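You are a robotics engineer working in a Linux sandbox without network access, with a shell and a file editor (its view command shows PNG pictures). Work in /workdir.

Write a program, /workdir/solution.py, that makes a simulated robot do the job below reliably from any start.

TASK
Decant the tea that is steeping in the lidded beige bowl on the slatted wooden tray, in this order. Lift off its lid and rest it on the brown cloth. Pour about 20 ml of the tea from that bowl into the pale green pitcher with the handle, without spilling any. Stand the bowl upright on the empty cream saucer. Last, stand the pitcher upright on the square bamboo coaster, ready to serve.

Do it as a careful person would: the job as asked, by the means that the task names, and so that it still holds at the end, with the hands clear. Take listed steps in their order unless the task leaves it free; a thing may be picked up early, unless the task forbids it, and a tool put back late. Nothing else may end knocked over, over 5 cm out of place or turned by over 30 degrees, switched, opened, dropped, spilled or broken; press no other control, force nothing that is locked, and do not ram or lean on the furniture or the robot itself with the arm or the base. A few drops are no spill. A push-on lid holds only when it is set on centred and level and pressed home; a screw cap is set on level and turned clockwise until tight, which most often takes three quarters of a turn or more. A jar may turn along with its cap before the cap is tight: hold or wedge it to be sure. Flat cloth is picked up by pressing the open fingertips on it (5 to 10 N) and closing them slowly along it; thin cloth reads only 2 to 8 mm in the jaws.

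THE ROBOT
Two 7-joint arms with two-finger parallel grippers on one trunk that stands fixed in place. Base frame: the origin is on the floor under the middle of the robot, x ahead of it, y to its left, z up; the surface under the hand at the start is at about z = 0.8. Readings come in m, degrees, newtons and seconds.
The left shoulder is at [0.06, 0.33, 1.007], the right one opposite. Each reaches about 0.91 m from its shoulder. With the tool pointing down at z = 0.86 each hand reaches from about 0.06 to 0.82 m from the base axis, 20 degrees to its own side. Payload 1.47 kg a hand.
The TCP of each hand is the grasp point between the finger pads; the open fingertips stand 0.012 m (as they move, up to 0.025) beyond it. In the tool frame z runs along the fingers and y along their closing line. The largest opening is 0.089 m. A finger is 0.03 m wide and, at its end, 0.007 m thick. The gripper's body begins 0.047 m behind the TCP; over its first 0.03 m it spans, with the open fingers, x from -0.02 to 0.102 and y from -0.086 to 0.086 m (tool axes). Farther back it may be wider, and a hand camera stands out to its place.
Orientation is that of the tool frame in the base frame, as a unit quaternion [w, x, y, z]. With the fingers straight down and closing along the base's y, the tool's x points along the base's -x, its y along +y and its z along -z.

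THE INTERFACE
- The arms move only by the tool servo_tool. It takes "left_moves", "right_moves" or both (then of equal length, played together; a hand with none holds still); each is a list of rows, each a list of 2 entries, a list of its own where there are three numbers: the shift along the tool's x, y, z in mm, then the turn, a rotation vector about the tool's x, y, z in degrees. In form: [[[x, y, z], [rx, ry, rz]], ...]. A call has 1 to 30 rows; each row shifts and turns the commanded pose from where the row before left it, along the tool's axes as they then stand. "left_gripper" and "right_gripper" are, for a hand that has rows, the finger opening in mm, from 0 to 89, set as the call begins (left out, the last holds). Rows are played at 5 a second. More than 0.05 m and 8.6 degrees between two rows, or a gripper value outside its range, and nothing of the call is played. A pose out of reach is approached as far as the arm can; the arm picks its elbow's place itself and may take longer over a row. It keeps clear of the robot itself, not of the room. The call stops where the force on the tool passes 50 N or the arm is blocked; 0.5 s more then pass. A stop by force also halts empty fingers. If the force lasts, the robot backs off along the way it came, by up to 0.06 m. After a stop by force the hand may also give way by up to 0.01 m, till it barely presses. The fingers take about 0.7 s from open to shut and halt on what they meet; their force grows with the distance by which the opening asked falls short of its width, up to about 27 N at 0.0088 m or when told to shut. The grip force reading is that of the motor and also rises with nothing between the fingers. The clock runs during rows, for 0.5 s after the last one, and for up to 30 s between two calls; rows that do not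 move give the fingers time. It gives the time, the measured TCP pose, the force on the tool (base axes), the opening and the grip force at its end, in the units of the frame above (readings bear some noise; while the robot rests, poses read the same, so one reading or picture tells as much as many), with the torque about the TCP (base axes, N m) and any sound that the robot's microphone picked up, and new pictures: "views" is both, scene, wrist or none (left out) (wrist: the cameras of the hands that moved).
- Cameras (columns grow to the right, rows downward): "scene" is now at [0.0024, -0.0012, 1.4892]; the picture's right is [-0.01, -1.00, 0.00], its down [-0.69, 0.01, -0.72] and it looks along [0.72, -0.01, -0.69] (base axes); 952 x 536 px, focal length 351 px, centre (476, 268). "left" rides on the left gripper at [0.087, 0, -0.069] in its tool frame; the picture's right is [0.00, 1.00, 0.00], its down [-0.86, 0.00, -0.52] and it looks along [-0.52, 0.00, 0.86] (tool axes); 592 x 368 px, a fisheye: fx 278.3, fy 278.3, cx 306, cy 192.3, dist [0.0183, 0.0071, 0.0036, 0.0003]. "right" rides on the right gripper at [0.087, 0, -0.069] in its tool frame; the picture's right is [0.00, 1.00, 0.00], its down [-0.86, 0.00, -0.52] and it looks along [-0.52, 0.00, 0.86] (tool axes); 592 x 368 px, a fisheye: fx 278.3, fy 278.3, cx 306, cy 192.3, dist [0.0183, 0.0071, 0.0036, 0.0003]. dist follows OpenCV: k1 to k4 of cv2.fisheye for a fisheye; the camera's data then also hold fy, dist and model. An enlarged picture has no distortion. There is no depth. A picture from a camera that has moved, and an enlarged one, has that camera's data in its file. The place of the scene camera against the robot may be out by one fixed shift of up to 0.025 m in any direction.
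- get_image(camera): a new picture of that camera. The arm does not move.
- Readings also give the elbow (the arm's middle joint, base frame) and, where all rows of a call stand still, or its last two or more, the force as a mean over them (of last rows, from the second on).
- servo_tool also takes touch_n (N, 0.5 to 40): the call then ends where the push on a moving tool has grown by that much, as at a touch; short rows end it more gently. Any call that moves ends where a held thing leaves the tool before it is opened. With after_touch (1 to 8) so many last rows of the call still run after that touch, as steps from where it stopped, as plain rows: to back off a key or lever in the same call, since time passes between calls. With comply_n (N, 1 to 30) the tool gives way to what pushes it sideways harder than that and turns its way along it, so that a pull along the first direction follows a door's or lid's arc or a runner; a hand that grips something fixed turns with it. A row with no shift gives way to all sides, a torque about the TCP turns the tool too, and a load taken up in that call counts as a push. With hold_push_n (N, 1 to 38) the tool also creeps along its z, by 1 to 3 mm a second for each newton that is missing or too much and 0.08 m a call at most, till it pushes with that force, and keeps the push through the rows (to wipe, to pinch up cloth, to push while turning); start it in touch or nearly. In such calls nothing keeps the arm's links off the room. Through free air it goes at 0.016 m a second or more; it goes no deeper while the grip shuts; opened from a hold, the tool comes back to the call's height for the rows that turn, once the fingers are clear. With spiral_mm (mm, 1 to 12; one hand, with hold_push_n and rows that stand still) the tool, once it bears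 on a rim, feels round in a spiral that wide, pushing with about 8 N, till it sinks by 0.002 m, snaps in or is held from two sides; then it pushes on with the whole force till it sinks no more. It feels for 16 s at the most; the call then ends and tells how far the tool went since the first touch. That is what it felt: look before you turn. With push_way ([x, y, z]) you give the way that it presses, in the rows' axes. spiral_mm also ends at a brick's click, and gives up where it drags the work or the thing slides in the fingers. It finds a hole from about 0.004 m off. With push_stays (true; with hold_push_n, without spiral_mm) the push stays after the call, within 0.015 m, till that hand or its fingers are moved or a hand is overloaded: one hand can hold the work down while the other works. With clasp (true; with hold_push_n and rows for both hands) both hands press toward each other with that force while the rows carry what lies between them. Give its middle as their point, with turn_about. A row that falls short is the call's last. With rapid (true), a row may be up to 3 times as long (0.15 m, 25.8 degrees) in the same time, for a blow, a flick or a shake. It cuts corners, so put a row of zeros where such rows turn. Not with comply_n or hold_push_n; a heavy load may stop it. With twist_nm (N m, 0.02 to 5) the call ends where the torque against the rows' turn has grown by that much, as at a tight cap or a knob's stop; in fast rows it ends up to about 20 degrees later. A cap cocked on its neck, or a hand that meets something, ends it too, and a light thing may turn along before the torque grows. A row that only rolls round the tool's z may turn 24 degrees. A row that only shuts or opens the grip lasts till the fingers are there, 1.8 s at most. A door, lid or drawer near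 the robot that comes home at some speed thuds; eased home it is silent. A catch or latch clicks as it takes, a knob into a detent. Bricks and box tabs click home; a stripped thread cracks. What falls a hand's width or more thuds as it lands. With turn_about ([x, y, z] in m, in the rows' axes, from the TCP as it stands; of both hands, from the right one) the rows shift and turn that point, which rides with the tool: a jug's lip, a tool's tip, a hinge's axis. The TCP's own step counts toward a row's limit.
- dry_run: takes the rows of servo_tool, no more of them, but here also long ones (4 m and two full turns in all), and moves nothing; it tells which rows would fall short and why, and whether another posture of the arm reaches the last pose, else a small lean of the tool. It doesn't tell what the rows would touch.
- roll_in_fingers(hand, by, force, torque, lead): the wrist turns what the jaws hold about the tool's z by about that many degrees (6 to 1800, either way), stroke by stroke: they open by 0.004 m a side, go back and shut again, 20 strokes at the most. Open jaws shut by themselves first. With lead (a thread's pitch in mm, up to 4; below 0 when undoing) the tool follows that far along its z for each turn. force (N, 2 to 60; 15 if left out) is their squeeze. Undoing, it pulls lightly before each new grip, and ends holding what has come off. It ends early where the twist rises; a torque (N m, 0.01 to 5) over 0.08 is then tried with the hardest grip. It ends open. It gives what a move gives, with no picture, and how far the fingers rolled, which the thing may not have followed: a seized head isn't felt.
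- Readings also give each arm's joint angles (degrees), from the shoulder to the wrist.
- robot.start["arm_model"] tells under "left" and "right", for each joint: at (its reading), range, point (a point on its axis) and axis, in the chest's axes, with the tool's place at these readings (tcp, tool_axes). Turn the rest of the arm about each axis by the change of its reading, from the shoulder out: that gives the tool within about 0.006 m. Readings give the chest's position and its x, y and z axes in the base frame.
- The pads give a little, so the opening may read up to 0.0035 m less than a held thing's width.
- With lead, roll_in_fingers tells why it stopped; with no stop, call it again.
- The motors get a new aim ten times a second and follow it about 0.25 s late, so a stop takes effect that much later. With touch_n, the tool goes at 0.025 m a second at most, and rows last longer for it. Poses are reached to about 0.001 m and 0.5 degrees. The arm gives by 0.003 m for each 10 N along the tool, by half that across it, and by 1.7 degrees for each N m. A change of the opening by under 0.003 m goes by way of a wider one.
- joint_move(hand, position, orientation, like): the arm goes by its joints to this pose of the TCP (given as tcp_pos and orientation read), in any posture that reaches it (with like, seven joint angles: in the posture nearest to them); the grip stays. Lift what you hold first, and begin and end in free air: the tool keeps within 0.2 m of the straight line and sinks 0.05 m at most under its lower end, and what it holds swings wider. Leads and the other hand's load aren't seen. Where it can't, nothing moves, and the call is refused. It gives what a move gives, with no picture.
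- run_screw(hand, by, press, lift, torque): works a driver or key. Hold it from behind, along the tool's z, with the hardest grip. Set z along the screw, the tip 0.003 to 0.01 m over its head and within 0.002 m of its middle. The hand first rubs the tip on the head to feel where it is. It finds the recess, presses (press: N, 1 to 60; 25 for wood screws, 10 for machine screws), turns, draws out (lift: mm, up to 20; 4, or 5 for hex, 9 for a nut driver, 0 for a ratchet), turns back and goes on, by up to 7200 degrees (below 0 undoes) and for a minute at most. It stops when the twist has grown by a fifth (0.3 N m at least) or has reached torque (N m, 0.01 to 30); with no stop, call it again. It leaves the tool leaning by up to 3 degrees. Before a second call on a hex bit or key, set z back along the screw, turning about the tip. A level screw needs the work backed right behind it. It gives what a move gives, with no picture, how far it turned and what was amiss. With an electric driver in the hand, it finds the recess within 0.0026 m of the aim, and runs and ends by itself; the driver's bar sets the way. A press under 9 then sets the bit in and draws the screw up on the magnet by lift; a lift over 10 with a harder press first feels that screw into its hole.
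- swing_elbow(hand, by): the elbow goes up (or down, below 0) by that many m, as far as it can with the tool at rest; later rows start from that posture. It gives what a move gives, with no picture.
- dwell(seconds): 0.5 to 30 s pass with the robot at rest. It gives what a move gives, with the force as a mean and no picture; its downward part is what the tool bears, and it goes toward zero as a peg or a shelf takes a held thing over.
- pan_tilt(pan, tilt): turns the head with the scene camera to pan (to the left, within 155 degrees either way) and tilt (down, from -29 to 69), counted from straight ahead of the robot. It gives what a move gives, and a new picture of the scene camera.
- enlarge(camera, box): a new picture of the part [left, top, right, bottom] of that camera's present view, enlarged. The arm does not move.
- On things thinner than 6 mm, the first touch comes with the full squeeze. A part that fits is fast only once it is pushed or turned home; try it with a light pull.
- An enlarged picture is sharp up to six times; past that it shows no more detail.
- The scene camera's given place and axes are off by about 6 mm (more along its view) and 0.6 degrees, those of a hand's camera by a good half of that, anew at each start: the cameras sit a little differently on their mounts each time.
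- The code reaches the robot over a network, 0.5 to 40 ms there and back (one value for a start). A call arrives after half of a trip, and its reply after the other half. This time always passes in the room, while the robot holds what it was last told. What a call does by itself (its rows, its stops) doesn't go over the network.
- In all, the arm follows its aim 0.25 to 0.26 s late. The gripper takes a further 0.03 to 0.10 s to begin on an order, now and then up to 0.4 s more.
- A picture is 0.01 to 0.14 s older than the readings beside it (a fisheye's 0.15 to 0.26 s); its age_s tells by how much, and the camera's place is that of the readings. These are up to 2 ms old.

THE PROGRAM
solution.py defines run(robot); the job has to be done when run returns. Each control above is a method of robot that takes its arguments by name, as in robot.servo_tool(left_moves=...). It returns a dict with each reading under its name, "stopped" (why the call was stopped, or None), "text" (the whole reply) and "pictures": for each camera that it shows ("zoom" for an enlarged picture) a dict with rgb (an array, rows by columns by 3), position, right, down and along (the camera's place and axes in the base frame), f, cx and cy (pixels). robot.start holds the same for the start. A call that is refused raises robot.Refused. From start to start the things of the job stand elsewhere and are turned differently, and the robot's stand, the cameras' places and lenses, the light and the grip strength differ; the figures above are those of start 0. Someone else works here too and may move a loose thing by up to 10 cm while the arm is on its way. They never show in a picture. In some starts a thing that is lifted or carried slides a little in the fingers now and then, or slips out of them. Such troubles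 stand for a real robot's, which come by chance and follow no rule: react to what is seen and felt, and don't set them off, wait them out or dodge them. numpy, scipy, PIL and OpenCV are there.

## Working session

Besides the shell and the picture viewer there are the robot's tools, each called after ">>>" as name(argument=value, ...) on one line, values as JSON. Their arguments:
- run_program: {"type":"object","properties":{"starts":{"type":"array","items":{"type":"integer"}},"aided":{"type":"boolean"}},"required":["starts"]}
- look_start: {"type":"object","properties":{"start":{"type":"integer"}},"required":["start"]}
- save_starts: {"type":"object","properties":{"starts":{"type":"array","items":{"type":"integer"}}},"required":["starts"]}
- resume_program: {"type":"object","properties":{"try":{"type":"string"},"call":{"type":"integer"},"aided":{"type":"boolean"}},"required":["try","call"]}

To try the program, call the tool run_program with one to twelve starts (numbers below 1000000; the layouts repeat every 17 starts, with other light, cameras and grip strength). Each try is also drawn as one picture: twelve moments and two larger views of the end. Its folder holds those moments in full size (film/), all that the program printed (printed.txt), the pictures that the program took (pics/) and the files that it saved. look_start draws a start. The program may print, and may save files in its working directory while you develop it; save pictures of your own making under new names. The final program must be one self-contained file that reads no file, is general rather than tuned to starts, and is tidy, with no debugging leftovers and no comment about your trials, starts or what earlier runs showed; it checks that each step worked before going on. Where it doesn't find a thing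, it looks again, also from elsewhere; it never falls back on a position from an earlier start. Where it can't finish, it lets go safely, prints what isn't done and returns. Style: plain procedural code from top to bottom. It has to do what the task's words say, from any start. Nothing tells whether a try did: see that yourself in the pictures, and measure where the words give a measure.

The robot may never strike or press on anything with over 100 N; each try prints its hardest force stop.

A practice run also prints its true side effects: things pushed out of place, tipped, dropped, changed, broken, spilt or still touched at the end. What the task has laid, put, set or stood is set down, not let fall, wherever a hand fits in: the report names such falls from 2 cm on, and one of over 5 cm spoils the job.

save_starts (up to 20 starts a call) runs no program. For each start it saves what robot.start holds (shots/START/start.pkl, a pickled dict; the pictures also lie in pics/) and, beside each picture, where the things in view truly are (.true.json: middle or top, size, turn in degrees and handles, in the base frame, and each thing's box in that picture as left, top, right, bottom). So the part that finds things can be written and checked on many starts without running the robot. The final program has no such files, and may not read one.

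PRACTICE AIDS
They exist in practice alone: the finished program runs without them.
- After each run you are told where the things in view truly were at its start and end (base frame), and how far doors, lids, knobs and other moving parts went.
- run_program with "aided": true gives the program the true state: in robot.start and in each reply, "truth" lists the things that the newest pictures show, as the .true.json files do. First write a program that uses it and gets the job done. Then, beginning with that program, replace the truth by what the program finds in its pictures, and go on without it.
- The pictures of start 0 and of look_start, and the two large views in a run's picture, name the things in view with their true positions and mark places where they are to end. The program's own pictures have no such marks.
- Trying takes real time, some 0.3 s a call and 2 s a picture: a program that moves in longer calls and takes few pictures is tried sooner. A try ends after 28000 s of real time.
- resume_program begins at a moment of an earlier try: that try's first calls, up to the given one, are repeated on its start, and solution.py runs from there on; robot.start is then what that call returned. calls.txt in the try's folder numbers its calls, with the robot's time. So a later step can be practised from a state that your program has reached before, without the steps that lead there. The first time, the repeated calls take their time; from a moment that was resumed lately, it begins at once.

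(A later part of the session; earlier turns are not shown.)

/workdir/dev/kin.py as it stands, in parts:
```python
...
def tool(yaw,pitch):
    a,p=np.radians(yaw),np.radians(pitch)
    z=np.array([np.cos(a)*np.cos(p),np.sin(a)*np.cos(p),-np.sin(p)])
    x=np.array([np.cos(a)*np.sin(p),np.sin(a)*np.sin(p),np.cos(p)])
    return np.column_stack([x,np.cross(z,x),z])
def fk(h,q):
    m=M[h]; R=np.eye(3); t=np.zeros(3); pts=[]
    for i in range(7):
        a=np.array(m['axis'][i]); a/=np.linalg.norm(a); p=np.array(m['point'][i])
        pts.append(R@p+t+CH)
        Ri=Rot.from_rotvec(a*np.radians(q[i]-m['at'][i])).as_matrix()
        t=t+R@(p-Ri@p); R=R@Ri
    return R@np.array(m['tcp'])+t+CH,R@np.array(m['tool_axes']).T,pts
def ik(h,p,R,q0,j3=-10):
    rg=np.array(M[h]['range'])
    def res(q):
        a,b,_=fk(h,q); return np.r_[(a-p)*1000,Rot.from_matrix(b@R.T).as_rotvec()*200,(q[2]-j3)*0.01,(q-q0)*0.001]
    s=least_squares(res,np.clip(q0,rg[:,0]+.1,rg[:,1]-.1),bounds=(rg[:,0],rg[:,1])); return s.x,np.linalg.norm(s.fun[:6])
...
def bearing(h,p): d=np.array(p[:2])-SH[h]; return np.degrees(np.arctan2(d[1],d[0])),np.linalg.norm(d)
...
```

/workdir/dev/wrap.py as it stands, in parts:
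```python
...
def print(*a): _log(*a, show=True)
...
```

```bash
cd /workdir; cat dev/wrap.py; echo ------; cat dev/kin.py; echo ------; cat dev/lay.py; python dev/lay.py; echo -----; cat dev/exp7.py; echo ----; cat dev/exp8.py; cat dev/sub.py; cat dev/lg.sh dev/pv.py dev/pours.py
```

```text
# ======== development wrapper (logging only)
import pickle, builtins, traceback, time
_D = {"T": {}, "n": 0, "clock": 0, "q": None, "job": None, "pic": None}
_TN = {'bowl':'gaiwan bowl','saucer':'gaiwan saucer','pitcher':'tea pitcher','coaster':'bamboo coaster','cloth':'tea cloth','lid':'gaiwan lid'}
def _log(*a, show=False):
    with open('log.txt', 'a') as f: builtins.print('%.1f' % _D["clock"], *a, file=f)
    if show: builtins.print('%.0f' % _D["clock"], *a)
def print(*a): _log(*a, show=True)
def _r(x, k=1000, d=1): return (np.round(np.asarray(x, float) * k, d) + 0).tolist()
def _true(n):
    t = _D["T"].get(_TN.get(n))
    if t is None: return None
    c = np.array(t['centre'])
    return c - 0.0135 * way(t['yaw']) if n == 'pitcher' else c
class _Proxy:
    def __init__(s, robot): s.r = robot; s.start = robot.start; s.Refused = robot.Refused; s.note(robot.start)
    def note(s, r):
        job = _D["job"]; held = {l["name"]: h for h, l in job["load"].items() if l} if job else {}
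        for t in r.get('truth', []):
            n = {v: k for k, v in _TN.items()}.get(t['name'])
            if not n:
                o = _D.setdefault('O', {}).setdefault(t['name'], [])
                if all(np.linalg.norm(np.subtract(c, t['centre'])) > 0.005 for c in o):
                    if len(o) > (t['name'] in ('tea cup',)): _log('OTHER', t['name'], o[-1], t['centre'])
                    o.append(t['centre'])
                continue
            o = _D["T"].get(t['name']); _D["T"][t['name']] = t
            if n in held:
                p, R = pose({'now': r if 'right_tcp_pos' in r else job['now']}, held[n]); q = R.T @ (t['centre'] - p)
                _log('     held', n, _r(q, d=0), t['tilt'], t['yaw'])
                if _D["q"] and _D["q"][0] == n and np.linalg.norm(q - _D["q"][1]) > 0.0027: _log('SLID', n, _r(_D["q"][1], d=0), _r(q, d=0), t['tilt'], show=True)
                _D["q"] = (n, q); _D["held " + n] = True
            elif _D.pop("held " + n, None): _D["q"] = None; _log('     now at', n, t['centre'], t['tilt'])
            elif o and np.linalg.norm(np.subtract(o['centre'], t['centre'])) > 0.0035: _log('MOVED', n, o['centre'], t['centre'], t.get('tilt'), show=True)
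    def __getattr__(s, name):
        def call(**k):
            r = getattr(s.r, name)(**k); _D["clock"] = r.get('clock', _D["clock"])
            where = '/'.join(f.name for f in traceback.extract_stack()[:-1] if f.name in globals() and f.name not in ('run', '_run', 'attempt', 'play', 'move', 'servo'))
            h = k.get('hand') or ('left' if 'left_moves' in k else 'right')
            if name in ('servo_tool', 'joint_move'):
                _log(where, h[0], _r(r[h + '_tcp_pos']), _r(r[h + '_joint angles'], 1, 0), r[h + '_force'], r[h + '_width'], r[h + '_gripper_force'], [r[x] for x in r if 'sound' in x or 'hear' in x] or '', (r['stopped'] or '')[:150])
                if r['stopped'] and 'as was asked' not in r['stopped']: _log('STOP', where, r['stopped'][:200], show=True)
            s.note(r)
            if name in ('get_image', 'enlarge'):
                _D["n"] += 1; z = dict(r['pictures']['zoom' if name == 'enlarge' else k['camera']]); job = _D["job"]
                z.update(cam=k['camera'], read={a: b for a, b in job["now"].items() if a not in ('pictures', 'text', 'truth')}, truth=dict(_D["T"]), job=pickle.loads(pickle.dumps({a: b for a, b in job.items() if a not in ('robot', 'now')})))
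                z['rgb'] = cv2.imencode('.png', z['rgb'])[1]
                pickle.dump(z, open('%02d_%s.pkl' % (_D["n"], where.split('/')[0]), 'wb')); _log('   picture', _D["n"], where, k['camera'])
            return r
        return call
_attempt, _find, _follow, _tea, _handle, _run, _calibrate = attempt, find, follow_bowl, tea_volume, handle_heading, run, calibrate
def attempt(job, action): _D["job"] = job; _log('=====', action.__name__); return _attempt(job, action)
def find(pic, name, *a):
    p = _find(pic, name, *a); t = _true(name)
    _log('   find', name, None if p is None else _r(p), 'score %.2f' % _D.get('score', 0), 'err', None if p is None or t is None else _r((p - t)[:2])); return p
def follow_bowl(pic, load, place, axes):
    ok = _follow(pic, load, place, axes); up = axes @ load["axes"][:, 2]; t = _true('bowl')
    _log('   follow', ok, _r(load["foot"]), 'tilt %.1f side %.1f' % (np.degrees(np.arccos(min(1, up[2]))), np.degrees(load["axes"][1, 2])), 'err', None if t is None else _r(place + axes @ load["foot"] + 0.028 * up - t)); return ok
def tea_volume(*a): v = _tea(*a); _log('   tea', v); return v
def handle_heading(*a): v = _handle(*a); _log('   handle', v, _D["T"].get('tea pitcher', {}).get('yaw')); return v
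def calibrate(job, hand):
    _calibrate(job, hand); t = _true('bowl'); _log('   mount', _r(job["mount"][hand][:3]), _r(job["mount"][hand][3:], 57.3, 2), 'err', None if t is None else _r((job["place"]["bowl"] - t)[:2]))
_measure = measure_tea
def measure_tea(job):
    v = _measure(job)
    if WEIGH:
        w = [job['robot'].dwell(seconds=30)['right_mean force'][2] for _ in range(WEIGH)]
        _log('tea', v, 'weight', w, 'g %.1f' % (-np.mean(w) / 0.00981), show=True)
    return v
WEIGH = 0
def run(robot): _run(_Proxy(robot))
------
import numpy as np,pickle,json
from scipy.spatial.transform import Rotation as Rot
from scipy.optimize import least_squares
M=pickle.load(open('shots/0/start.pkl','rb'))['arm_model']; CH=np.array([0,0,1.0068])
def tool(yaw,pitch):
    a,p=np.radians(yaw),np.radians(pitch)
    z=np.array([np.cos(a)*np.cos(p),np.sin(a)*np.cos(p),-np.sin(p)])
    x=np.array([np.cos(a)*np.sin(p),np.sin(a)*np.sin(p),np.cos(p)])
    return np.column_stack([x,np.cross(z,x),z])
def fk(h,q):
    m=M[h]; R=np.eye(3); t=np.zeros(3); pts=[]
    for i in range(7):
        a=np.array(m['axis'][i]); a/=np.linalg.norm(a); p=np.array(m['point'][i])
        pts.append(R@p+t+CH)
        Ri=Rot.from_rotvec(a*np.radians(q[i]-m['at'][i])).as_matrix()
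        t=t+R@(p-Ri@p); R=R@Ri
    return R@np.array(m['tcp'])+t+CH,R@np.array(m['tool_axes']).T,pts
def ik(h,p,R,q0,j3=-10):
    rg=np.array(M[h]['range'])
    def res(q):
        a,b,_=fk(h,q); return np.r_[(a-p)*1000,Rot.from_matrix(b@R.T).as_rotvec()*200,(q[2]-j3)*0.01,(q-q0)*0.001]
    s=least_squares(res,np.clip(q0,rg[:,0]+.1,rg[:,1]-.1),bounds=(rg[:,0],rg[:,1])); return s.x,np.linalg.norm(s.fun[:6])
def layout(s):
    T={}
    for c in ['scene','left','right']:
        for t in json.load(open(f'shots/{s}/pics/000_{c}.true.json'))['things']: T[t['name']]=t
    return T
SH={'left':np.array([.06,.33]),'right':np.array([.06,-.33])}
def bearing(h,p): d=np.array(p[:2])-SH[h]; return np.degrees(np.arctan2(d[1],d[0])),np.linalg.norm(d)
if __name__=='__main__':
    np.set_printoptions(precision=0,suppress=True,linewidth=200)
    q0=np.array([5,38,-18,86,78,90,-125.])
    print(fk('right',[3.7, 45.7, -16.1, 85.9, 80.0, 88.4, -131.9])[0])
    for P in [(0.258,0.004),(0.267,-0.052),(0.356,0.202),(0.458,-0.267),(0.423,-0.274),(0.3,-0.3),(0.3,-0.2),(0.3,0.3),(0.444,-0.098)]:
        b,d=bearing('right',P); print(P,round(b),round(d,2))
        for off in (30,50,70,90):
            hd=b+off; u=tool(hd,0)[:,2]
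            qa,ea=ik('right',np.r_[P,0.96]-0.10*u,tool(hd,20),q0); qb,eb=ik('right',np.r_[P,0.925]-0.055*u,tool(hd,70),qa)
            print('   ',off,qa,round(ea,1),qb,round(eb,1),np.round(fk('right',qa)[2][4]*1000))
    for P in [(0.806,-0.203),(0.78,-0.053),(0.756,-0.153),(0.724,-0.227)]:
        for hd in (50,60,70,88):
            qa,ea=ik('right',np.r_[P,0.886]-0.014*tool(hd,0)[:,2],tool(hd,20),q0); print(P,hd,qa,round(ea,1),np.round(fk('right',qa)[2][4]*1000))
    for P in [(0.235,-0.218),(0.273,-0.329),(0.421,-0.574),(0.356,0.202)]:
        qa,ea=ik('right',np.r_[P,0.87],tool(90,90),np.array([20,0,0,100,0,90,-60.])); print(P,qa,round(ea,1))
------
import sys; sys.path.insert(0,'dev')
from kin import *
for s in range(17):
    T=layout(s); o='%2d'%s
    for n in ['gaiwan bowl','gaiwan saucer','tea cup','tea cloth','tea pitcher','bamboo coaster']:
        t=T.get(n)
        o+=' | %s'%('%.3f %6.3f'%tuple(t['centre'][:2])+(' %4.0f'%t.get('yaw',999) if n in('tea pitcher','bamboo coaster','tea cloth') else '') if t else '-')
    print(o)
print(list(T))
 0 | 0.674 -0.177 | 0.756 -0.153 | 0.610 -0.005 | 0.563  0.282  999 | 0.370 -0.004  112 | 0.407 -0.232   33
 1 | 0.674 -0.177 | 0.768 -0.155 | 0.610 -0.005 | 0.563  0.282  999 | 0.406  0.113   78 | 0.235 -0.218    5
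 2 | 0.674 -0.177 | 0.756 -0.153 | - | 0.563  0.282  999 | 0.258  0.004  138 | 0.442 -0.126  131
 3 | 0.674 -0.177 | 0.756 -0.153 | 0.610 -0.005 | 0.563  0.282  999 | 0.404  0.030  -91 | 0.469 -0.311   -2
 4 | 0.674 -0.227 | 0.756 -0.203 | 0.610 -0.055 | 0.563  0.232  999 | 0.291  0.133 -107 | 0.426 -0.178   30
 5 | 0.674 -0.177 | 0.756 -0.153 | 0.610 -0.005 | 0.563  0.282  999 | 0.458 -0.267  177 | 0.273 -0.329 -156
 6 | 0.674 -0.076 | 0.780 -0.053 | - | 0.563  0.382  999 | 0.267 -0.052 -176 | 0.272 -0.198  -57
 7 | 0.674 -0.177 | 0.756 -0.153 | 0.610 -0.005 | 0.563  0.282  999 | 0.298  0.060  -86 | 0.341 -0.099 -152
 8 | 0.724 -0.227 | 0.806 -0.203 | - | 0.613  0.232  999 | 0.340 -0.031  138 | 0.438 -0.292   92
 9 | 0.724 -0.227 | 0.806 -0.203 | - | 0.613  0.232  999 | 0.423 -0.274   88 | 0.421 -0.574 -131
10 | 0.674 -0.227 | 0.756 -0.203 | - | 0.563  0.232  999 | 0.392  0.028  -98 | 0.472 -0.278   43
11 | 0.674 -0.177 | 0.756 -0.153 | - | 0.563  0.282  999 | 0.444 -0.098  175 | 0.326 -0.238   73
12 | 0.674 -0.227 | 0.756 -0.203 | 0.610 -0.055 | 0.563  0.232  999 | 0.315  0.162  -42 | 0.441 -0.324  161
13 | 0.674 -0.127 | 0.756 -0.103 | 0.610  0.045 | 0.563  0.332  999 | 0.332 -0.075   67 | 0.295 -0.279   92
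14 | 0.674 -0.227 | 0.756 -0.203 | - | 0.563  0.232  999 | 0.379 -0.041  -88 | 0.337 -0.251  -55
15 | 0.674 -0.177 | 0.756 -0.153 | 0.635 -0.112 | 0.563  0.282  999 | 0.375  0.056    8 | 0.272 -0.112 -155
16 | 0.674 -0.177 | 0.756 -0.153 | - | 0.563  0.282  999 | 0.356  0.202 -109 | 0.298 -0.080   23
['gaiwan lid', 'tea cloth', 'gaiwan bowl', 'tea pitcher', 'gaiwan saucer', 'bamboo coaster', 'yellow paper sheet', 'burgundy satin cord']
-----

W, P, SECS, SQ = 77.5, 0, 300, 0
def run(robot):
    job = {"robot": robot, "now": robot.start, "place": {}, "load": {"right": None, "left": None}}
    T = lambda: [t for t in job["now"]["truth"] if t["name"] == "gaiwan bowl"][0]
    def state():
        p, R = pose(job, "right"); t = T()
        return np.r_[R.T @ (t["centre"] - p) * 1000, t["tilt"], opening(job, "right"), job["now"]["right_gripper_force"]]
    fmt = lambda s: "(%.0f %.0f %.0f t%.0f w%.1f f%.0f)" % tuple(s)
    p0, R0 = pose(job, "right"); hd = np.degrees(np.arctan2(R0[1, 2], R0[0, 2])); t0 = job["now"]["clock"]
    def go(p, R, tag, **k):
        try: move(job, "right", p, R, **k)
        except RuntimeError as e: print(str(e)[:70])
        if tag: print(tag, fmt(state()))
    set_fingers(job, "right", W)
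    go(p0 + 0.012 * UP, R0, "lift12", speed=0.02)
    go(p0 + 0.04 * UP, tool_axes(hd, 12), "p12", speed=0.04, spin=15)
    go(p0 + 0.087 * UP, tool_axes(hd, P), "pP", speed=0.05, spin=15)
    robot.get_image(camera="right")
    last = state()
    while job["now"]["clock"] - t0 < SECS:
        for dx, dy in ((-0.12, -0.12), (0, 0)):
            go(p0 + [dx, dy, 0.087], tool_axes(hd, P), "")
            s = state()
            if abs(s[:3] - last[:3]).max() > 2.2 or abs(s[3] - last[3]) > 2.5 or abs(s[4] - last[4]) > 0.5:
                print("%.0f" % (job["now"]["clock"] - t0), fmt(s)); last = s
            if s[2] > 45 or s[0] < -30: return
    print("end", fmt(state()), job["now"]["right_joint angles"])
----

W, P, SECS = 73.0, 0, 120
def run(robot):
    job = {"robot": robot, "now": robot.start, "place": {}, "load": {"right": None, "left": None}}
    T = lambda: [t for t in job["now"]["truth"] if t["name"] == "gaiwan bowl"][0]
    def state():
        p, R = pose(job, "right"); t = T()
        return np.r_[R.T @ (t["centre"] - p) * 1000, t["tilt"], opening(job, "right"), job["now"]["right_gripper_force"]]
    fmt = lambda s: "(%.0f %.0f %.0f t%.0f w%.1f f%.0f)" % tuple(s)
    p0, R0 = pose(job, "right"); hd = np.degrees(np.arctan2(R0[1, 2], R0[0, 2])); t0 = job["now"]["clock"]
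    def go(p, R, tag, **k):
        try: move(job, "right", p, R, **k)
        except RuntimeError as e: print(str(e)[:70])
        if tag: print(tag, fmt(state()), job["now"]["right_joint angles"][6])
    rolled = lambda a: tool_axes(hd, P) @ Rotation.from_rotvec([0, 0, a], degrees=True).as_matrix()
    set_fingers(job, "right", 77.5)
    go(p0 + 0.012 * UP, R0, "lift12", speed=0.02)
    go(p0 + 0.04 * UP, tool_axes(hd, 12), "p12", speed=0.04, spin=15)
    go(p0 + 0.087 * UP, tool_axes(hd, P), "pP", speed=0.05, spin=15)
    q = p0 + [-0.2, -0.2, 0.087]
    go(q, rolled(0), "there")
    robot.get_image(camera="right")
    for w in (77.5, W):
        set_fingers(job, "right", w); print("w", fmt(state()))
        for a in (20, 30, 40, 50, 55, 60, 30, 0):
            go(q, rolled(a), "roll %d" % a, spin=10)
            if a in (40, 55): robot.get_image(camera="right"); robot.get_image(camera="scene")
    go(q, rolled(55), "roll 55", spin=10)
    last = state(); t0 = job["now"]["clock"]
    while job["now"]["clock"] - t0 < SECS:
        for dx in (0.05, 0):
            go(q + [dx, 0, 0], rolled(55), "", speed=0.03)
            s = state()
            if abs(s[:3] - last[:3]).max() > 2.2 or abs(s[3] - last[3]) > 2.5 or abs(s[4] - last[4]) > 0.5:
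                print("%.0f" % (job["now"]["clock"] - t0), fmt(s)); last = s
            if s[2] > 45 or s[0] < -30: return
    for w in (W + 7, W, W + 10, W):
        set_fingers(job, "right", w); print("w", fmt(state()))
    go(q, rolled(0), "roll 0", spin=10)
def sub(f,a,b):
    p='/workdir/src/%s.py'%f; s=open(p).read(); assert s.count(a)==1,(f,s.count(a),a); open(p,'w').write(s.replace(a,b))
def between(f,a,z,b):
    p='/workdir/src/%s.py'%f; s=open(p).read(); i=s.index(a); j=len(s) if z is None else s.index(z,i); open(p,'w').write(s[:i]+b+s[j:])
#!/bin/bash
# lg.sh run t0 t1 : compact log
awk -v a=$2 -v b=$3 '$1>=a && $1<=b' /workdir/runs/$1/log.txt | grep -v -E "OTHER|  picture|SLID|STOP" | uniq | sed -E 's/\] \[[-0-9., ]{35,}\] \[[-0-9., ]*\]/]/; s/stopped in row ([0-9]+) \(right hand\): (.{25}).*/stop \1 \2/; s/\.0([],])/\1/g' | awk '{ if ($2=="held") printf " | %s", substr($0, index($0,"[")); else printf "\n%s", $0 }' | cut -c1-170; echo
# montage of logged pictures: pv.py cols width files...
import sys,pickle,cv2,numpy as np
cols,w=int(sys.argv[1]),int(sys.argv[2]); ims=[]
for f in sys.argv[3:]:
    z=pickle.load(open(f,'rb')); im=cv2.imdecode(z['rgb'],1)[...,::-1].copy()
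    im=cv2.resize(im,(w,int(im.shape[0]*w/im.shape[1])),interpolation=cv2.INTER_AREA)
    cv2.putText(im,f.split('_start')[-1][:-4],(4,14),0,0.45,(0,255,255),1); ims.append(im)
h=max(i.shape[0] for i in ims); ims=[np.pad(i,((0,h-i.shape[0]),(0,0),(0,0))) for i in ims]
while len(ims)%cols: ims.append(ims[0]*0)
cv2.imwrite('/workdir/dev/m.png',np.vstack([np.hstack(ims[i:i+cols]) for i in range(0,len(ims),cols)]))
import sys,glob,re
for d in sorted(sum([glob.glob(g) for g in sys.argv[1:]],[])):
    try: L=open(d+'/log.txt').read().splitlines()
    except: continue
    out=[];mx=None;tt=None
    for l in L:
        m=re.search(r'follow True .* tilt ([\d.]+) side ([-\d.]+)',l)
        if m and float(m[1])>40 and (mx is None or float(m[1])>mx[0]): mx=(float(m[1]),float(m[2]))
        m=re.search(r'held bowl \[.*\] (\d+)',l)
        if m and int(m[1])>40: tt=max(tt or 0,int(m[1]))
        m=re.search(r'   tea ([\d.]+)',l)
        if m:
            out.append(('%.1f/%s>'%(mx[0],tt) if mx else '')+m[1]); mx=None; tt=None
    print(d[5:],' '.join(out))
```

View /workdir/start0/pics/000_scene.png

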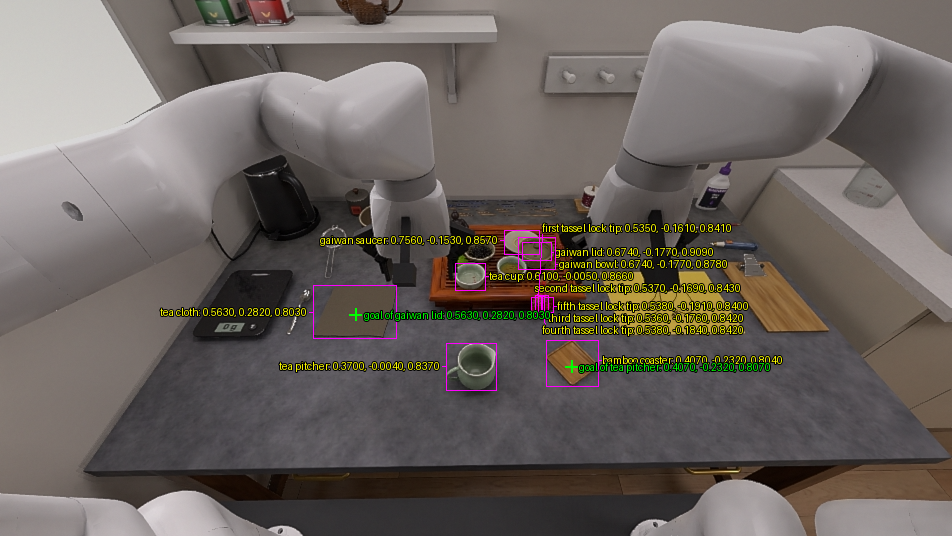

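```bash
cd /workdir; ls runs | tail -5; ls runs/037*/pics runs/037*/film; cat runs/037*/printed.txt
```

```text
035_start68
035_start69
035_start70
036_start67
037_start67
runs/037_start67/film:
00_70s.png
01_81s.png
02_96s.png
03_107s.png
04_122s.png
05_126s.png
06_155s.png
07_173s.png
08_195s.png
09_220s.png
10_261s.png
11_283s.png

runs/037_start67/pics:
060_right.json
060_right.png
066_right.json
066_right.png
067_scene.json
067_scene.png
070_right.json
070_right.png
071_scene.json
071_scene.png
082_right.json
082_right.png
083_scene.json
083_scene.png
086_right.json
086_right.png
087_scene.json
087_scene.png
lift12 (-2 -0 9 t14 w78.3 f1) -131.7
p12 (-2 0 9 t2 w78.3 f1) -137.5
pP (-3 0 8 t6 w78.3 f1) -139.5
there (-2 0 6 t3 w78.3 f1) -149.4
w (-2 -0 7 t3 w78.3 f2)
roll 20 (-2 -0 7 t20 w78.3 f0) -129.5
roll 30 (-2 -0 7 t30 w78.3 f0) -118.9
roll 40 (-2 -0 7 t40 w78.3 f1) -109.8
roll 50 (-2 0 6 t50 w78.3 f0) -99.0
roll 55 (-3 0 6 t54 w78.3 f1) -94.4
roll 60 (-2 1 5 t60 w78.3 f1) -88.9
roll 30 (-2 1 5 t29 w78.3 f0) -119.1
roll 0 (-2 1 5 t2 w78.3 f0) -149.4
w (-2 -0 6 t1 w77.5 f12)
roll 20 (-1 -0 6 t20 w77.5 f12) -129.1
roll 30 (-1 0 5 t30 w77.5 f13) -119.3
roll 40 (-2 -0 5 t40 w77.5 f13) -109.1
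roll 50 (-1 0 6 t50 w77.5 f12) -99.4
roll 55 (-2 0 6 t55 w77.5 f13) -94.2
roll 60 (-2 0 6 t60 w77.5 f12) -89.3
roll 30 (-1 0 6 t30 w77.5 f13) -119.2
roll 0 (4 0 6 t1 w73.5 f1) -149.5
roll 55 (3 0 7 t54 w73.5 f1) -94.2
w (-2 5 4 t47 w80.4 f0)
w (1 2 5 t51 w75.3 f7)
w (-54 128 6 t56 w83.1 f0)
w (-53 128 6 t56 w73.0 f0)
roll 0 (-136 30 5 t56 w73.0 f0) -148.8
```

```bash
cd /workdir; python -c "
import cv2,numpy as np
d='runs/037_start67/pics/'
a=cv2.imread(d+'071_scene.png'); print(a.shape)
b=cv2.imread(d+'070_right.png'); c=cv2.imread(d+'060_right.png')
cv2.imwrite('dev/m.png',np.vstack([cv2.resize(a,(1184,667)),np.hstack([b,c])]))"
```

```text
(536, 952, 3)
```

View /workdir/dev/m.png

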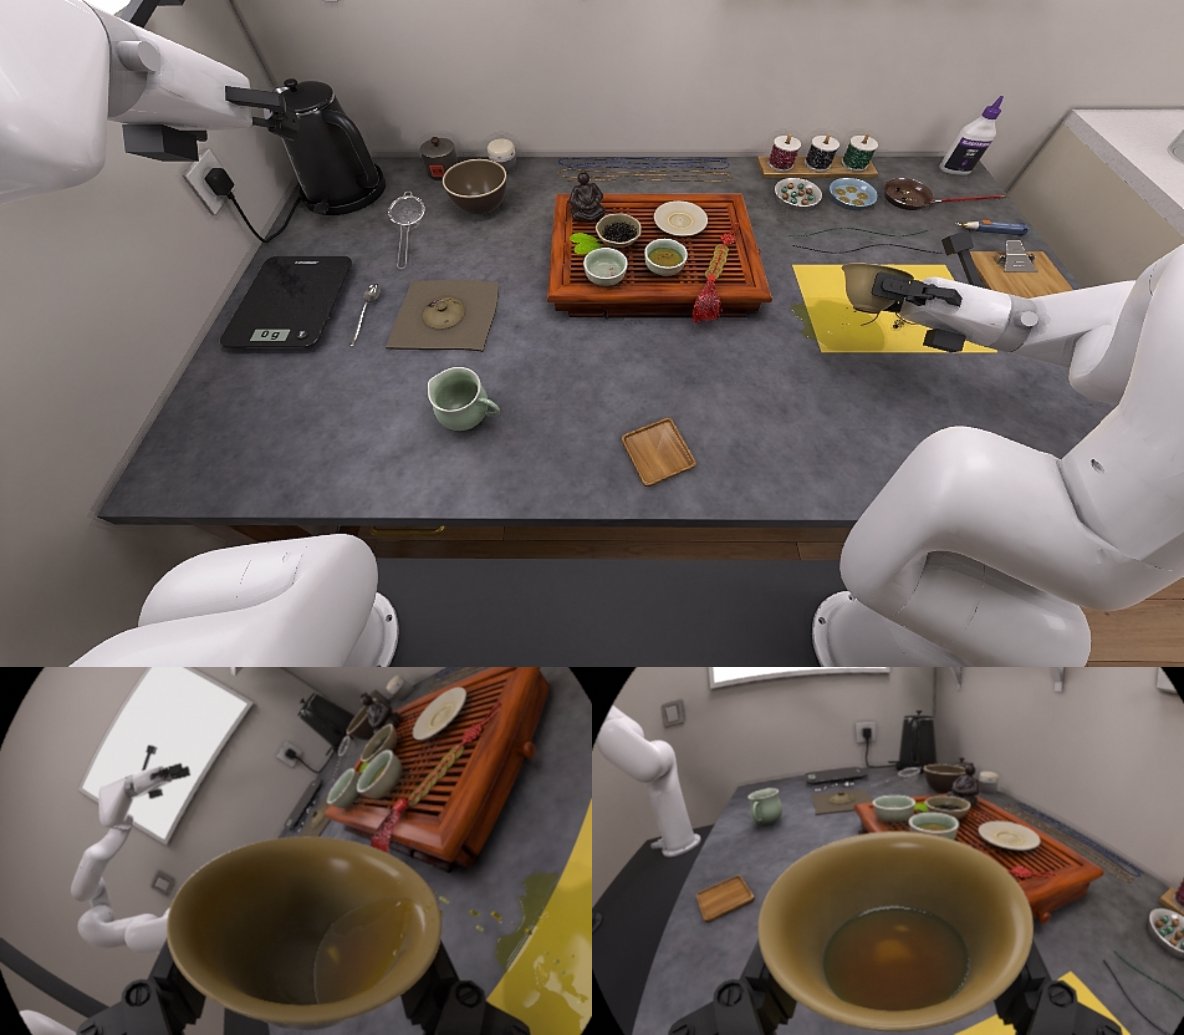

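```bash
cd /workdir; cat > dev/t22.py <<'E'
import sys; sys.path.insert(0,'dev')
from kin import *
np.set_printoptions(precision=0,suppress=True,linewidth=200)
q0=np.array([5,38,-18,86,78,90,-140.])
def P(rim,hd,roll,above=0.045):
    R=tool(hd,0)@Rot.from_rotvec([0,0,roll],degrees=True).as_matrix()
    return np.r_[rim,0.873+above]-R@np.array([0.0255,0.046,0.004]),R
for rim in [(0.258,0.004),(0.267,-0.052),(0.356,0.202),(0.291,0.133),(0.458,-0.267),(0.423,-0.274),(0.33,-0.3),(0.3,-0.15),(0.3,0.3),(0.444,-0.098),(0.2,0.0),(0.5,0.1)]:
    b,d=bearing('right',rim); print(rim,round(b),round(d,2))
    for off in (20,40,55,70,85,100):
        p,R=P(rim,b+off,0,0.1); qa,ea=ik('right',p,R,q0); p,R=P(rim,b+off,55); qb,eb=ik('right',p,R,qa)
        pts=fk('right',qb)[2]
        print('   ',off,qa,round(ea,1),qb,round(eb,1),'wrist',np.round(pts[5]*1000),'elbow',np.round(pts[3]*1000))
E
python dev/t22.py; grep -h "pour_tea" runs/035_start6[3-6]/log.txt | cut -c1-150 | head -40
```

```text
(0.258, 0.004) 59 0.39
    20 [  56.  -29.  -10.  181.  145.   64. -168.] 0.0 [  57.  -26.  -10.  181.  145.   67. -115.] 0.0 wrist [ 152. -231. 1016.] elbow [  22. -404. 1293.]
    40 [  34.  -15.  -10.  172.  103.   82. -158.] 0.0 [  34.  -13.  -10.  172.  103.   83. -105.] 0.0 wrist [ 226. -255. 1013.] elbow [  53. -346. 1304.]
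    55 [  28.   -3.  -10.  160.   84.   92. -157.] 0.0 [  28.   -1.  -10.  160.   84.   92. -103.] 0.0 wrist [ 293. -256. 1012.] elbow [ 103. -317. 1301.]
    70 [  27.    8.  -10.  146.   70.  101. -156.] 0.0 [  27.    9.  -10.  146.   70.  101. -102.] 0.0 wrist [ 358. -239. 1011.] elbow [ 150. -295. 1289.]
    85 [  29.   17.  -10.  132.   60.  109. -155.] 0.0 [  29.   18.  -10.  132.   60.  109. -101.] 0.0 wrist [ 416. -205. 1011.] elbow [ 188. -270. 1269.]
    100 [  32.   26.  -10.  118.   51.  118. -156.] 0.0 [  32.   27.  -10.  118.   51.  118. -101.] 0.0 wrist [ 465. -157. 1011.] elbow [ 217. -242. 1244.]
(0.267, -0.052) 53 0.35
    20 [  74.  -52.  -51.  181.  124.   36. -175.] 22.9 [  84.  -72.  -83.  181.  130.   22. -157.] 0.0 wrist [ 188. -290. 1006.] elbow [  83. -610. 1104.]
    40 [  18.  -23.  -10.  178.   94.   84. -156.] 0.0 [  19.  -21.  -10.  178.   94.   85. -103.] 0.0 wrist [ 206. -307. 1012.] elbow [  11. -356. 1299.]
    55 [  14.   -8.  -10.  165.   77.   94. -158.] 0.0 [  14.   -6.  -10.  165.   77.   94. -104.] 0.0 wrist [ 275. -313. 1012.] elbow [  81. -334. 1304.]
    70 [  15.    3.  -10.  152.   65.  102. -158.] 0.0 [  16.    5.  -10.  152.   65.  101. -104.] 0.0 wrist [ 343. -302. 1012.] elbow [ 135. -319. 1295.]
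    85 [  19.   13.  -10.  138.   55.  109. -158.] 0.0 [  19.   14.  -10.  138.   55.  109. -104.] 0.0 wrist [ 405. -274. 1012.] elbow [ 178. -299. 1279.]
    100 [  23.   22.  -10.  125.   47.  117. -159.] 0.0 [  23.   23.  -10.  125.   47.  117. -105.] 0.0 wrist [ 458. -230. 1012.] elbow [ 211. -275. 1258.]
(0.356, 0.202) 61 0.61
    20 [  66.   13.   -9.  138.  153.   64. -165.] 0.0 [  67.   14.  -10.  138.  153.   65. -111.] 0.0 wrist [ 251.  -35. 1015.] elbow [ 116. -223. 1279.]
    40 [  55.   18.  -10.  132.  122.   75. -153.] 0.0 [ 55.  18. -10. 132. 122.  76. -99.] 0.0 wrist [ 324.  -60. 1009.] elbow [ 148. -219. 1268.]
    55 [  48.   24.  -10.  122.  103.   86. -146.] 0.0 [ 48.  25. -10. 122. 104.  86. -92.] 0.0 wrist [ 386.  -62. 1005.] elbow [ 181. -208. 1250.]
    70 [  44.   33.  -10.  108.   89.   97. -141.] 0.0 [ 44.  34. -10. 108.  90.  97. -87.] 0.0 wrist [ 449.  -49. 1001.] elbow [ 215. -192. 1220.]
    85 [  42.   45.  -10.   89.   80.  110. -136.] 0.0 [ 42.  45. -10.  89.  80. 110. -82.] 0.0 wrist [508. -21. 997.] elbow [ 248. -174. 1176.]
    100 [  40.   60.  -10.   63.   75.  124. -129.] 0.0 [ 40.  60. -10.  63.  75. 124. -75.] 0.0 wrist [559.  20. 990.] elbow [ 279. -156. 1109.]
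(0.291, 0.133) 63 0.52
    20 [  67.   -1.   -9.  156.  152.   68. -169.] 0.0 [  67.    1.  -10.  156.  152.   69. -114.] 0.0 wrist [ 201. -109. 1016.] elbow [  89. -283. 1299.]
    40 [  53.    5.  -10.  149.  117.   79. -157.] 0.0 [  53.    6.  -10.  150.  118.   79. -103.] 0.0 wrist [ 276. -129. 1012.] elbow [ 118. -268. 1292.]
    55 [  46.   13.  -10.  139.   98.   88. -152.] 0.0 [ 46.  14. -10. 139.  98.  89. -98.] 0.0 wrist [ 339. -126. 1009.] elbow [ 151. -250. 1279.]
    70 [  42.   22.  -10.  126.   83.   99. -148.] 0.0 [ 42.  23. -10. 126.  83.  99. -94.] 0.0 wrist [ 401. -108. 1006.] elbow [ 186. -228. 1257.]
    85 [  41.   32.  -10.  110.   72.  110. -146.] 0.0 [ 41.  33. -10. 110.  72. 110. -91.] 0.0 wrist [ 458.  -74. 1004.] elbow [ 218. -204. 1225.]
    100 [  41.   43.  -10.   91.   64.  121. -143.] 0.0 [ 42.  44. -10.  91.  64. 121. -89.] 0.0 wrist [ 505.  -27. 1003.] elbow [ 245. -178. 1183.]
(0.458, -0.267) 9 0.4
    20 [   7.  -24.  -10.  178.  146.   66. -169.] 0.0 [   7.  -22.  -10.  178.  146.   68. -115.] 0.0 wrist [ 210. -336. 1016.] elbow [   0. -347. 1298.]
    40 [ -14.  -12.  -10.  169.  105.   81. -159.] 0.0 [ -14.  -10.  -10.  169.  106.   82. -105.] 0.0 wrist [ 238. -408. 1013.] elbow [  56. -338. 1304.]
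    55 [ -20.   -1.  -10.  158.   86.   92. -157.] 0.0 [ -20.    0.  -10.  158.   86.   92. -103.] 0.0 wrist [ 280. -459. 1012.] elbow [ 107. -357. 1300.]
    70 [ -21.    9.  -10.  144.   72.  101. -155.] 0.0 [ -22.   10.  -10.  144.   72.  100. -101.] 0.0 wrist [ 334. -498. 1011.] elbow [ 153. -377. 1286.]
    85 [ -20.   19.  -10.  130.   62.  109. -154.] 0.0 [ -20.   20.  -10.  130.   61.  109. -100.] 0.0 wrist [ 397. -523. 1010.] elbow [ 195. -390. 1265.]
    100 [ -17.   28.  -10.  115.   53.  119. -155.] 0.0 [ -17.   29.  -10.  115.   53.  118. -100.] 0.0 wrist [ 465. -530. 1010.] elbow [ 235. -395. 1239.]
(0.423, -0.274) 9 0.37
    20 [  24.  -39.  -38.  181.  134.   51. -175.] 10.0 [  39.  -48.  -63.  181.  133.   44. -137.] 0.0 wrist [ 188. -368. 1015.] elbow [ -67. -494. 1220.]
    40 [ -21.  -19.  -10.  175.   99.   83. -157.] 0.0 [ -21.  -17.  -10.  175.   99.   83. -104.] 0.0 wrist [ 202. -414. 1012.] elbow [  25. -326. 1302.]
    55 [ -26.   -5.  -10.  163.   80.   93. -157.] 0.0 [ -26.   -4.  -10.  162.   80.   93. -104.] 0.0 wrist [ 245. -466. 1012.] elbow [  84. -352. 1303.]
    70 [ -26.    6.  -10.  149.   68.  101. -157.] 0.0 [ -26.    7.  -10.  149.   67.  101. -103.] 0.0 wrist [ 300. -505. 1012.] elbow [ 133. -376. 1292.]
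    85 [ -23.   15.  -10.  135.   58.  109. -157.] 0.0 [ -24.   16.  -10.  135.   57.  109. -103.] 0.0 wrist [ 364. -529. 1012.] elbow [ 176. -391. 1274.]
    100 [ -20.   24.  -10.  121.   49.  118. -157.] 0.0 [ -20.   25.  -10.  121.   49.  117. -103.] 0.0 wrist [ 432. -536. 1012.] elbow [ 217. -396. 1251.]
(0.33, -0.3) 6 0.27
    20 [-136.  -47.   84.  181.   90.  143. -175.] 62.7 [-150.  -82.  107.  181.   64.  178. -169.] 49.8 wrist [  81. -455.  963.] elbow [ 338. -226. 1032.]
    40 [-132.  -88.   82.  181.   88.  178. -174.] 4.9 [-132.  -88.   85.  181.   90.  178. -121.] 4.8 wrist [ 118. -450. 1015.] elbow [ 294. -147. 1023.]
    55 [ -51.  -16.  -11.  173.   59.  100. -159.] 0.0 [ -51.  -14.  -10.  173.   59.   99. -106.] 0.0 wrist [ 146. -485. 1013.] elbow [  40. -320. 1304.]
    70 [ -44.   -3.  -11.  160.   52.  105. -161.] 0.0 [ -44.   -2.  -10.  160.   52.  104. -108.] 0.0 wrist [ 203. -527. 1014.] elbow [  83. -365. 1301.]
    85 [ -37.    6.  -10.  148.   45.  110. -163.] 0.0 [ -37.    7.  -10.  148.   45.  109. -109.] 0.0 wrist [ 267. -552. 1014.] elbow [ 125. -390. 1291.]
    100 [ -30.   14.  -10.  136.   38.  116. -164.] 0.0 [ -30.   15.  -10.  136.   38.  115. -110.] 0.0 wrist [ 336. -560. 1015.] elbow [ 164. -401. 1276.]
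(0.3, -0.15) 37 0.3
    20 [  56.  -30.  -79.  181.   90.   67. -175.] 56.7 [  48.  -98. -102.  181.  129.  -13. -175.] 9.2 wrist [ 186. -371.  988.] elbow [ -95. -579.  955.]
    40 [ -73.  -41.   55.  181.   90.  126. -159.] 8.2 [ -75.  -39.   58.  181.   90.  125. -106.] 7.5 wrist [ 183. -384. 1008.] elbow [  61. -163. 1253.]
    55 [ -13.  -13.  -10.  170.   66.   97. -158.] 0.0 [ -13.  -11.  -10.  170.   66.   97. -105.] 0.0 wrist [ 235. -403. 1013.] elbow [  51. -337. 1304.]
    70 [  -8.   -1.  -10.  157.   57.  103. -160.] 0.0 [  -8.    0.  -10.  157.   57.  103. -106.] 0.0 wrist [ 304. -411. 1013.] elbow [ 111. -347. 1300.]
    85 [  -3.    9.  -10.  144.   49.  110. -161.] 0.0 [  -3.   10.  -10.  144.   49.  109. -107.] 0.0 wrist [ 372. -400. 1013.] elbow [ 160. -344. 1287.]
    100 [   3.   17.  -10.  132.   42.  116. -162.] 0.0 [   3.   18.  -10.  132.   41.  116. -108.] 0.0 wrist [ 436. -372. 1014.] elbow [ 199. -331. 1270.]
(0.3, 0.3) 69 0.67
    20 [  75.   22.   -9.  124.  153.   60. -162.] 0.0 [  75.   23.  -10.  124.  154.   61. -107.] 0.0 wrist [ 226.   50. 1014.] elbow [ 109. -175. 1256.]
    40 [  65.   26.  -10.  119.  124.   72. -149.] 0.0 [ 65.  27. -10. 119. 124.  73. -94.] 0.0 wrist [ 301.   35. 1006.] elbow [ 143. -170. 1244.]
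    55 [  59.   33.  -10.  108.  106.   84. -141.] 0.0 [ 59.  34. -10. 108. 106.  84. -87.] 0.0 wrist [ 363.   40. 1001.] elbow [ 174. -158. 1221.]
    70 [  54.   43.  -10.   92.   93.   96. -135.] 0.0 [ 54.  43. -10.  93.  93.  96. -80.] 0.0 wrist [424.  60. 995.] elbow [ 206. -141. 1184.]
    85 [  51.   56.  -10.   69.   85.  110. -127.] 0.0 [ 51.  57. -10.  69.  85. 110. -73.] 0.0 wrist [479.  94. 988.] elbow [ 239. -123. 1124.]
    100 [ 35.  93.  83.  23.   3. 110. -96.] 5.3 [ 35.  94.  83.  23.   3. 110. -42.] 5.0 wrist [519. 126. 951.] elbow [ 270. -121.  981.]
(0.444, -0.098) 31 0.45
    20 [  32.  -13.  -10.  169.  149.   68. -170.] 0.0 [  32.  -11.  -10.  169.  149.   70. -116.] 0.0 wrist [ 240. -256. 1016.] elbow [  59. -342. 1304.]
    40 [  14.   -5.  -10.  162.  111.   80. -159.] 0.0 [  14.   -3.  -10.  162.  112.   81. -105.] 0.0 wrist [ 294. -312. 1013.] elbow [  96. -330. 1302.]
    55 [   7.    5.  -10.  151.   91.   90. -155.] 0.0 [   7.    6.  -10.  151.   92.   90. -101.] 0.0 wrist [ 349. -343. 1011.] elbow [ 141. -329. 1293.]
    70 [   5.   14.  -10.  137.   77.  100. -153.] 0.0 [  5.  15. -10. 137.  77. 100. -99.] 0.0 wrist [ 413. -360. 1009.] elbow [ 187. -328. 1276.]
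    85 [   5.   24.  -10.  122.   66.  109. -151.] 0.0 [  5.  25. -10. 122.  66. 109. -97.] 0.0 wrist [ 480. -360. 1008.] elbow [ 229. -324. 1252.]
    100 [   7.   34.  -10.  106.   57.  120. -150.] 0.0 [  7.  34. -10. 106.  57. 119. -96.] 0.0 wrist [ 546. -342. 1008.] elbow [ 267. -314. 1220.]
(0.2, 0.0) 67 0.36
    20 [  84.  -44.  -43.  181.  130.   45. -175.] 15.7 [  99.  -59.  -73.  181.  131.   34. -146.] 0.0 wrist [ 167. -249. 1012.] elbow [ 149. -562. 1170.]
    40 [  35.  -21.  -10.  177.   97.   83. -157.] 0.0 [  35.  -18.  -10.  176.   97.   84. -104.] 0.0 wrist [ 202. -262. 1012.] elbow [  30. -362. 1301.]
    55 [  30.   -6.  -10.  164.   79.   93. -158.] 0.0 [  30.   -5.  -10.  164.   79.   93. -104.] 0.0 wrist [ 270. -252. 1012.] elbow [  87. -325. 1303.]
    70 [  31.    5.  -10.  150.   66.  101. -157.] 0.0 [  31.    6.  -10.  150.   66.  101. -104.] 0.0 wrist [ 332. -226. 1012.] elbow [ 134. -296. 1293.]
    85 [  34.   14.  -10.  137.   57.  109. -157.] 0.0 [  34.   15.  -10.  137.   56.  109. -103.] 0.0 wrist [ 386. -184. 1012.] elbow [ 170. -267. 1276.]
    100 [  38.   23.  -10.  123.   48.  117. -158.] 0.0 [  38.   24.  -10.  123.   48.  117. -104.] 0.0 wrist [ 428. -129. 1012.] elbow [ 196. -236. 1254.]
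(0.5, 0.1) 44 0.62
    20 [  50.   14.  -10.  137.  153.   64. -165.] 0.0 [  50.   15.  -10.  137.  154.   65. -110.] 0.0 wrist [ 331.  -97. 1015.] elbow [ 147. -240. 1277.]
    40 [  39.   18.  -10.  131.  122.   75. -152.] 0.0 [ 39.  19. -10. 131. 123.  76. -98.] 0.0 wrist [ 394. -142. 1009.] elbow [ 179. -246. 1266.]
    55 [  32.   25.  -10.  121.  104.   86. -146.] 0.0 [ 32.  26. -10. 121. 104.  86. -92.] 0.0 wrist [ 453. -162. 1005.] elbow [ 213. -245. 1247.]
    70 [  28.   34.  -10.  106.   90.   97. -141.] 0.0 [ 28.  35. -10. 107.  90.  97. -86.] 0.0 wrist [ 517. -168. 1001.] elbow [ 250. -240. 1217.]
    85 [  25.   46.  -10.   87.   80.  110. -135.] 0.0 [ 25.  46. -10.  87.  80. 110. -81.] 0.0 wrist [ 582. -157.  996.] elbow [ 287. -232. 1172.]
    100 [  24.   61.  -10.   60.   76.  124. -128.] 0.0 [ 24.  61. -10.  61.  76. 124. -74.] 0.0 wrist [ 642. -133.  989.] elbow [ 322. -224. 1101.]grep: runs/035_start6[3-6]/log.txt: No such file or directory
```

```bash
cd /workdir; cat runs/036*/printed.txt; ls runs | sed -n '1,200p' | tr '\n' ' '; grep -h "MOVED" runs/0[23]*/log.txt | awk '{print $3}' | sort | uniq -c
```

```text
lift12 (-2 -0 9 t14 w78.3 f1)
p12 (-2 1 9 t3 w78.3 f1)
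pP (-9 -1 1 t3 w87.8 f7)
11 (-3 0 5 t1 w78.3 f3)
14 (-2 -0 -0 t1 w77.5 f1)
199 (-3 0 2 t1 w77.5 f1)
213 (-2 -0 -1 t1 w77.5 f0)
298 (-2 -0 3 t1 w77.5 f2)
end (-2 -1 3 t1 w77.5 f1) [-11.7, 31.2, 4.0, 107.8, 98.4, 80.0, -139.9]
002_start0 003_start0 004_start0 005_start0 006_start0 007_start0 008_start0 009_start5 010_start18 010_start23 010_start26 010_start33 011_start0 012_start0 013_start0 014_start0 015_start0 017_start34 017_start35 018_start40 019_start34 019_start35 020_start36 020_start37 020_start38 020_start39 020_start41 020_start42 020_start43 020_start44 021_start43 021_start45 021_start46 021_start47 021_start48 021_start49 021_start50 021_start51 021_start52 021_start53 022_start43 022_start46 022_start47 022_start52 022_start54 022_start55 022_start56 022_start57 022_start58 022_start59 023_start58 024_start54 025_start54 026_start54 026_start55 026_start56 026_start60 026_start61 026_start62 026_start63 026_start64 026_start65 026_start66 027_start62 028_start62 029_start62 030_start55 031_start54 032_start54 032_start61 032_start62 032_start63 033_start61 034_start61 035_start55 035_start56 035_start61 035_start62 035_start67 035_start68 035_start69 035_start70 036_start67 037_start67      11 bowl
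      1 lid
      2 saucer
```

```bash
cd /workdir; grep -h "MOVED" runs/0*/log.txt | cut -c1-100; grep -l MOVED runs/0*/log.txt; grep -h OTHER runs/0[23]*/log.txt | awk '{print $3,$4,$5}' | sort | uniq -c | sort -rn | head
```

```text
   !!! MOVED gaiwan lid [0.509, 0.215, 0.897] [0.508, 0.21, 0.815] -53.0 -50.0 6
   !!! MOVED gaiwan bowl [0.784, -0.048, 0.883] [0.782, -0.045, 0.882] -108.0 -101.0 0
   !!! MOVED gaiwan lid [0.576, 0.193, 0.861] [0.575, 0.193, 0.816] -54.0 -58.0 0
   !!! MOVED gaiwan lid [0.507, 0.213, 0.898] [0.503, 0.21, 0.815] -53.0 -52.0 5
173.0 MOVED bowl [0.754, -0.154, 0.882] [0.753, -0.149, 0.882] 1
173.0 MOVED saucer [0.756, -0.153, 0.857] [0.765, -0.153, 0.857] 0
122.1 MOVED saucer [0.756, -0.203, 0.857] [0.752, -0.202, 0.857] 0
77.8 MOVED bowl [0.674, -0.177, 0.878] [0.675, -0.174, 0.881] 1
140.1 MOVED bowl [0.767, -0.213, 0.882] [0.733, -0.27, 0.896] 16
141.8 MOVED bowl [0.733, -0.27, 0.896] [0.736, -0.25, 0.914] 21
143.8 MOVED bowl [0.736, -0.25, 0.914] [0.715, -0.268, 0.915] 21
145.8 MOVED bowl [0.715, -0.268, 0.915] [0.697, -0.289, 0.913] 21
147.9 MOVED bowl [0.697, -0.289, 0.913] [0.68, -0.309, 0.915] 21
149.9 MOVED bowl [0.68, -0.309, 0.915] [0.656, -0.335, 0.913] 21
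151.9 MOVED bowl [0.656, -0.335, 0.913] [0.638, -0.357, 0.916] 21
153.3 MOVED bowl [0.638, -0.357, 0.916] [0.6, -0.405, 0.83] 56
156.3 MOVED bowl [0.6, -0.405, 0.83] [0.57, -0.378, 0.83] 56
152.9 MOVED saucer [0.756, -0.153, 0.858] [0.752, -0.152, 0.857] 0
107.0 MOVED lid [0.634, -0.111, 0.9] [0.637, -0.114, 0.9] 36
296.1 MOVED bowl [0.755, -0.153, 0.889] [0.754, -0.153, 0.885] 2
runs/010_start18/log.txt
runs/010_start23/log.txt
runs/010_start26/log.txt
runs/010_start33/log.txt
runs/017_start34/log.txt
runs/020_start44/log.txt
runs/021_start45/log.txt
runs/021_start46/log.txt
runs/021_start49/log.txt
runs/022_start56/log.txt
runs/035_start67/log.txt
     37 green leaf [0.681,
      5 fifth tassel lock
      4 third tassel lock
      4 second tassel lock
      4 green leaf [0.731,
      4 fourth tassel lock
      4 first tassel lock
      2 second charm coin
      2 first charm coin
      2 coin charm [0.639,
```

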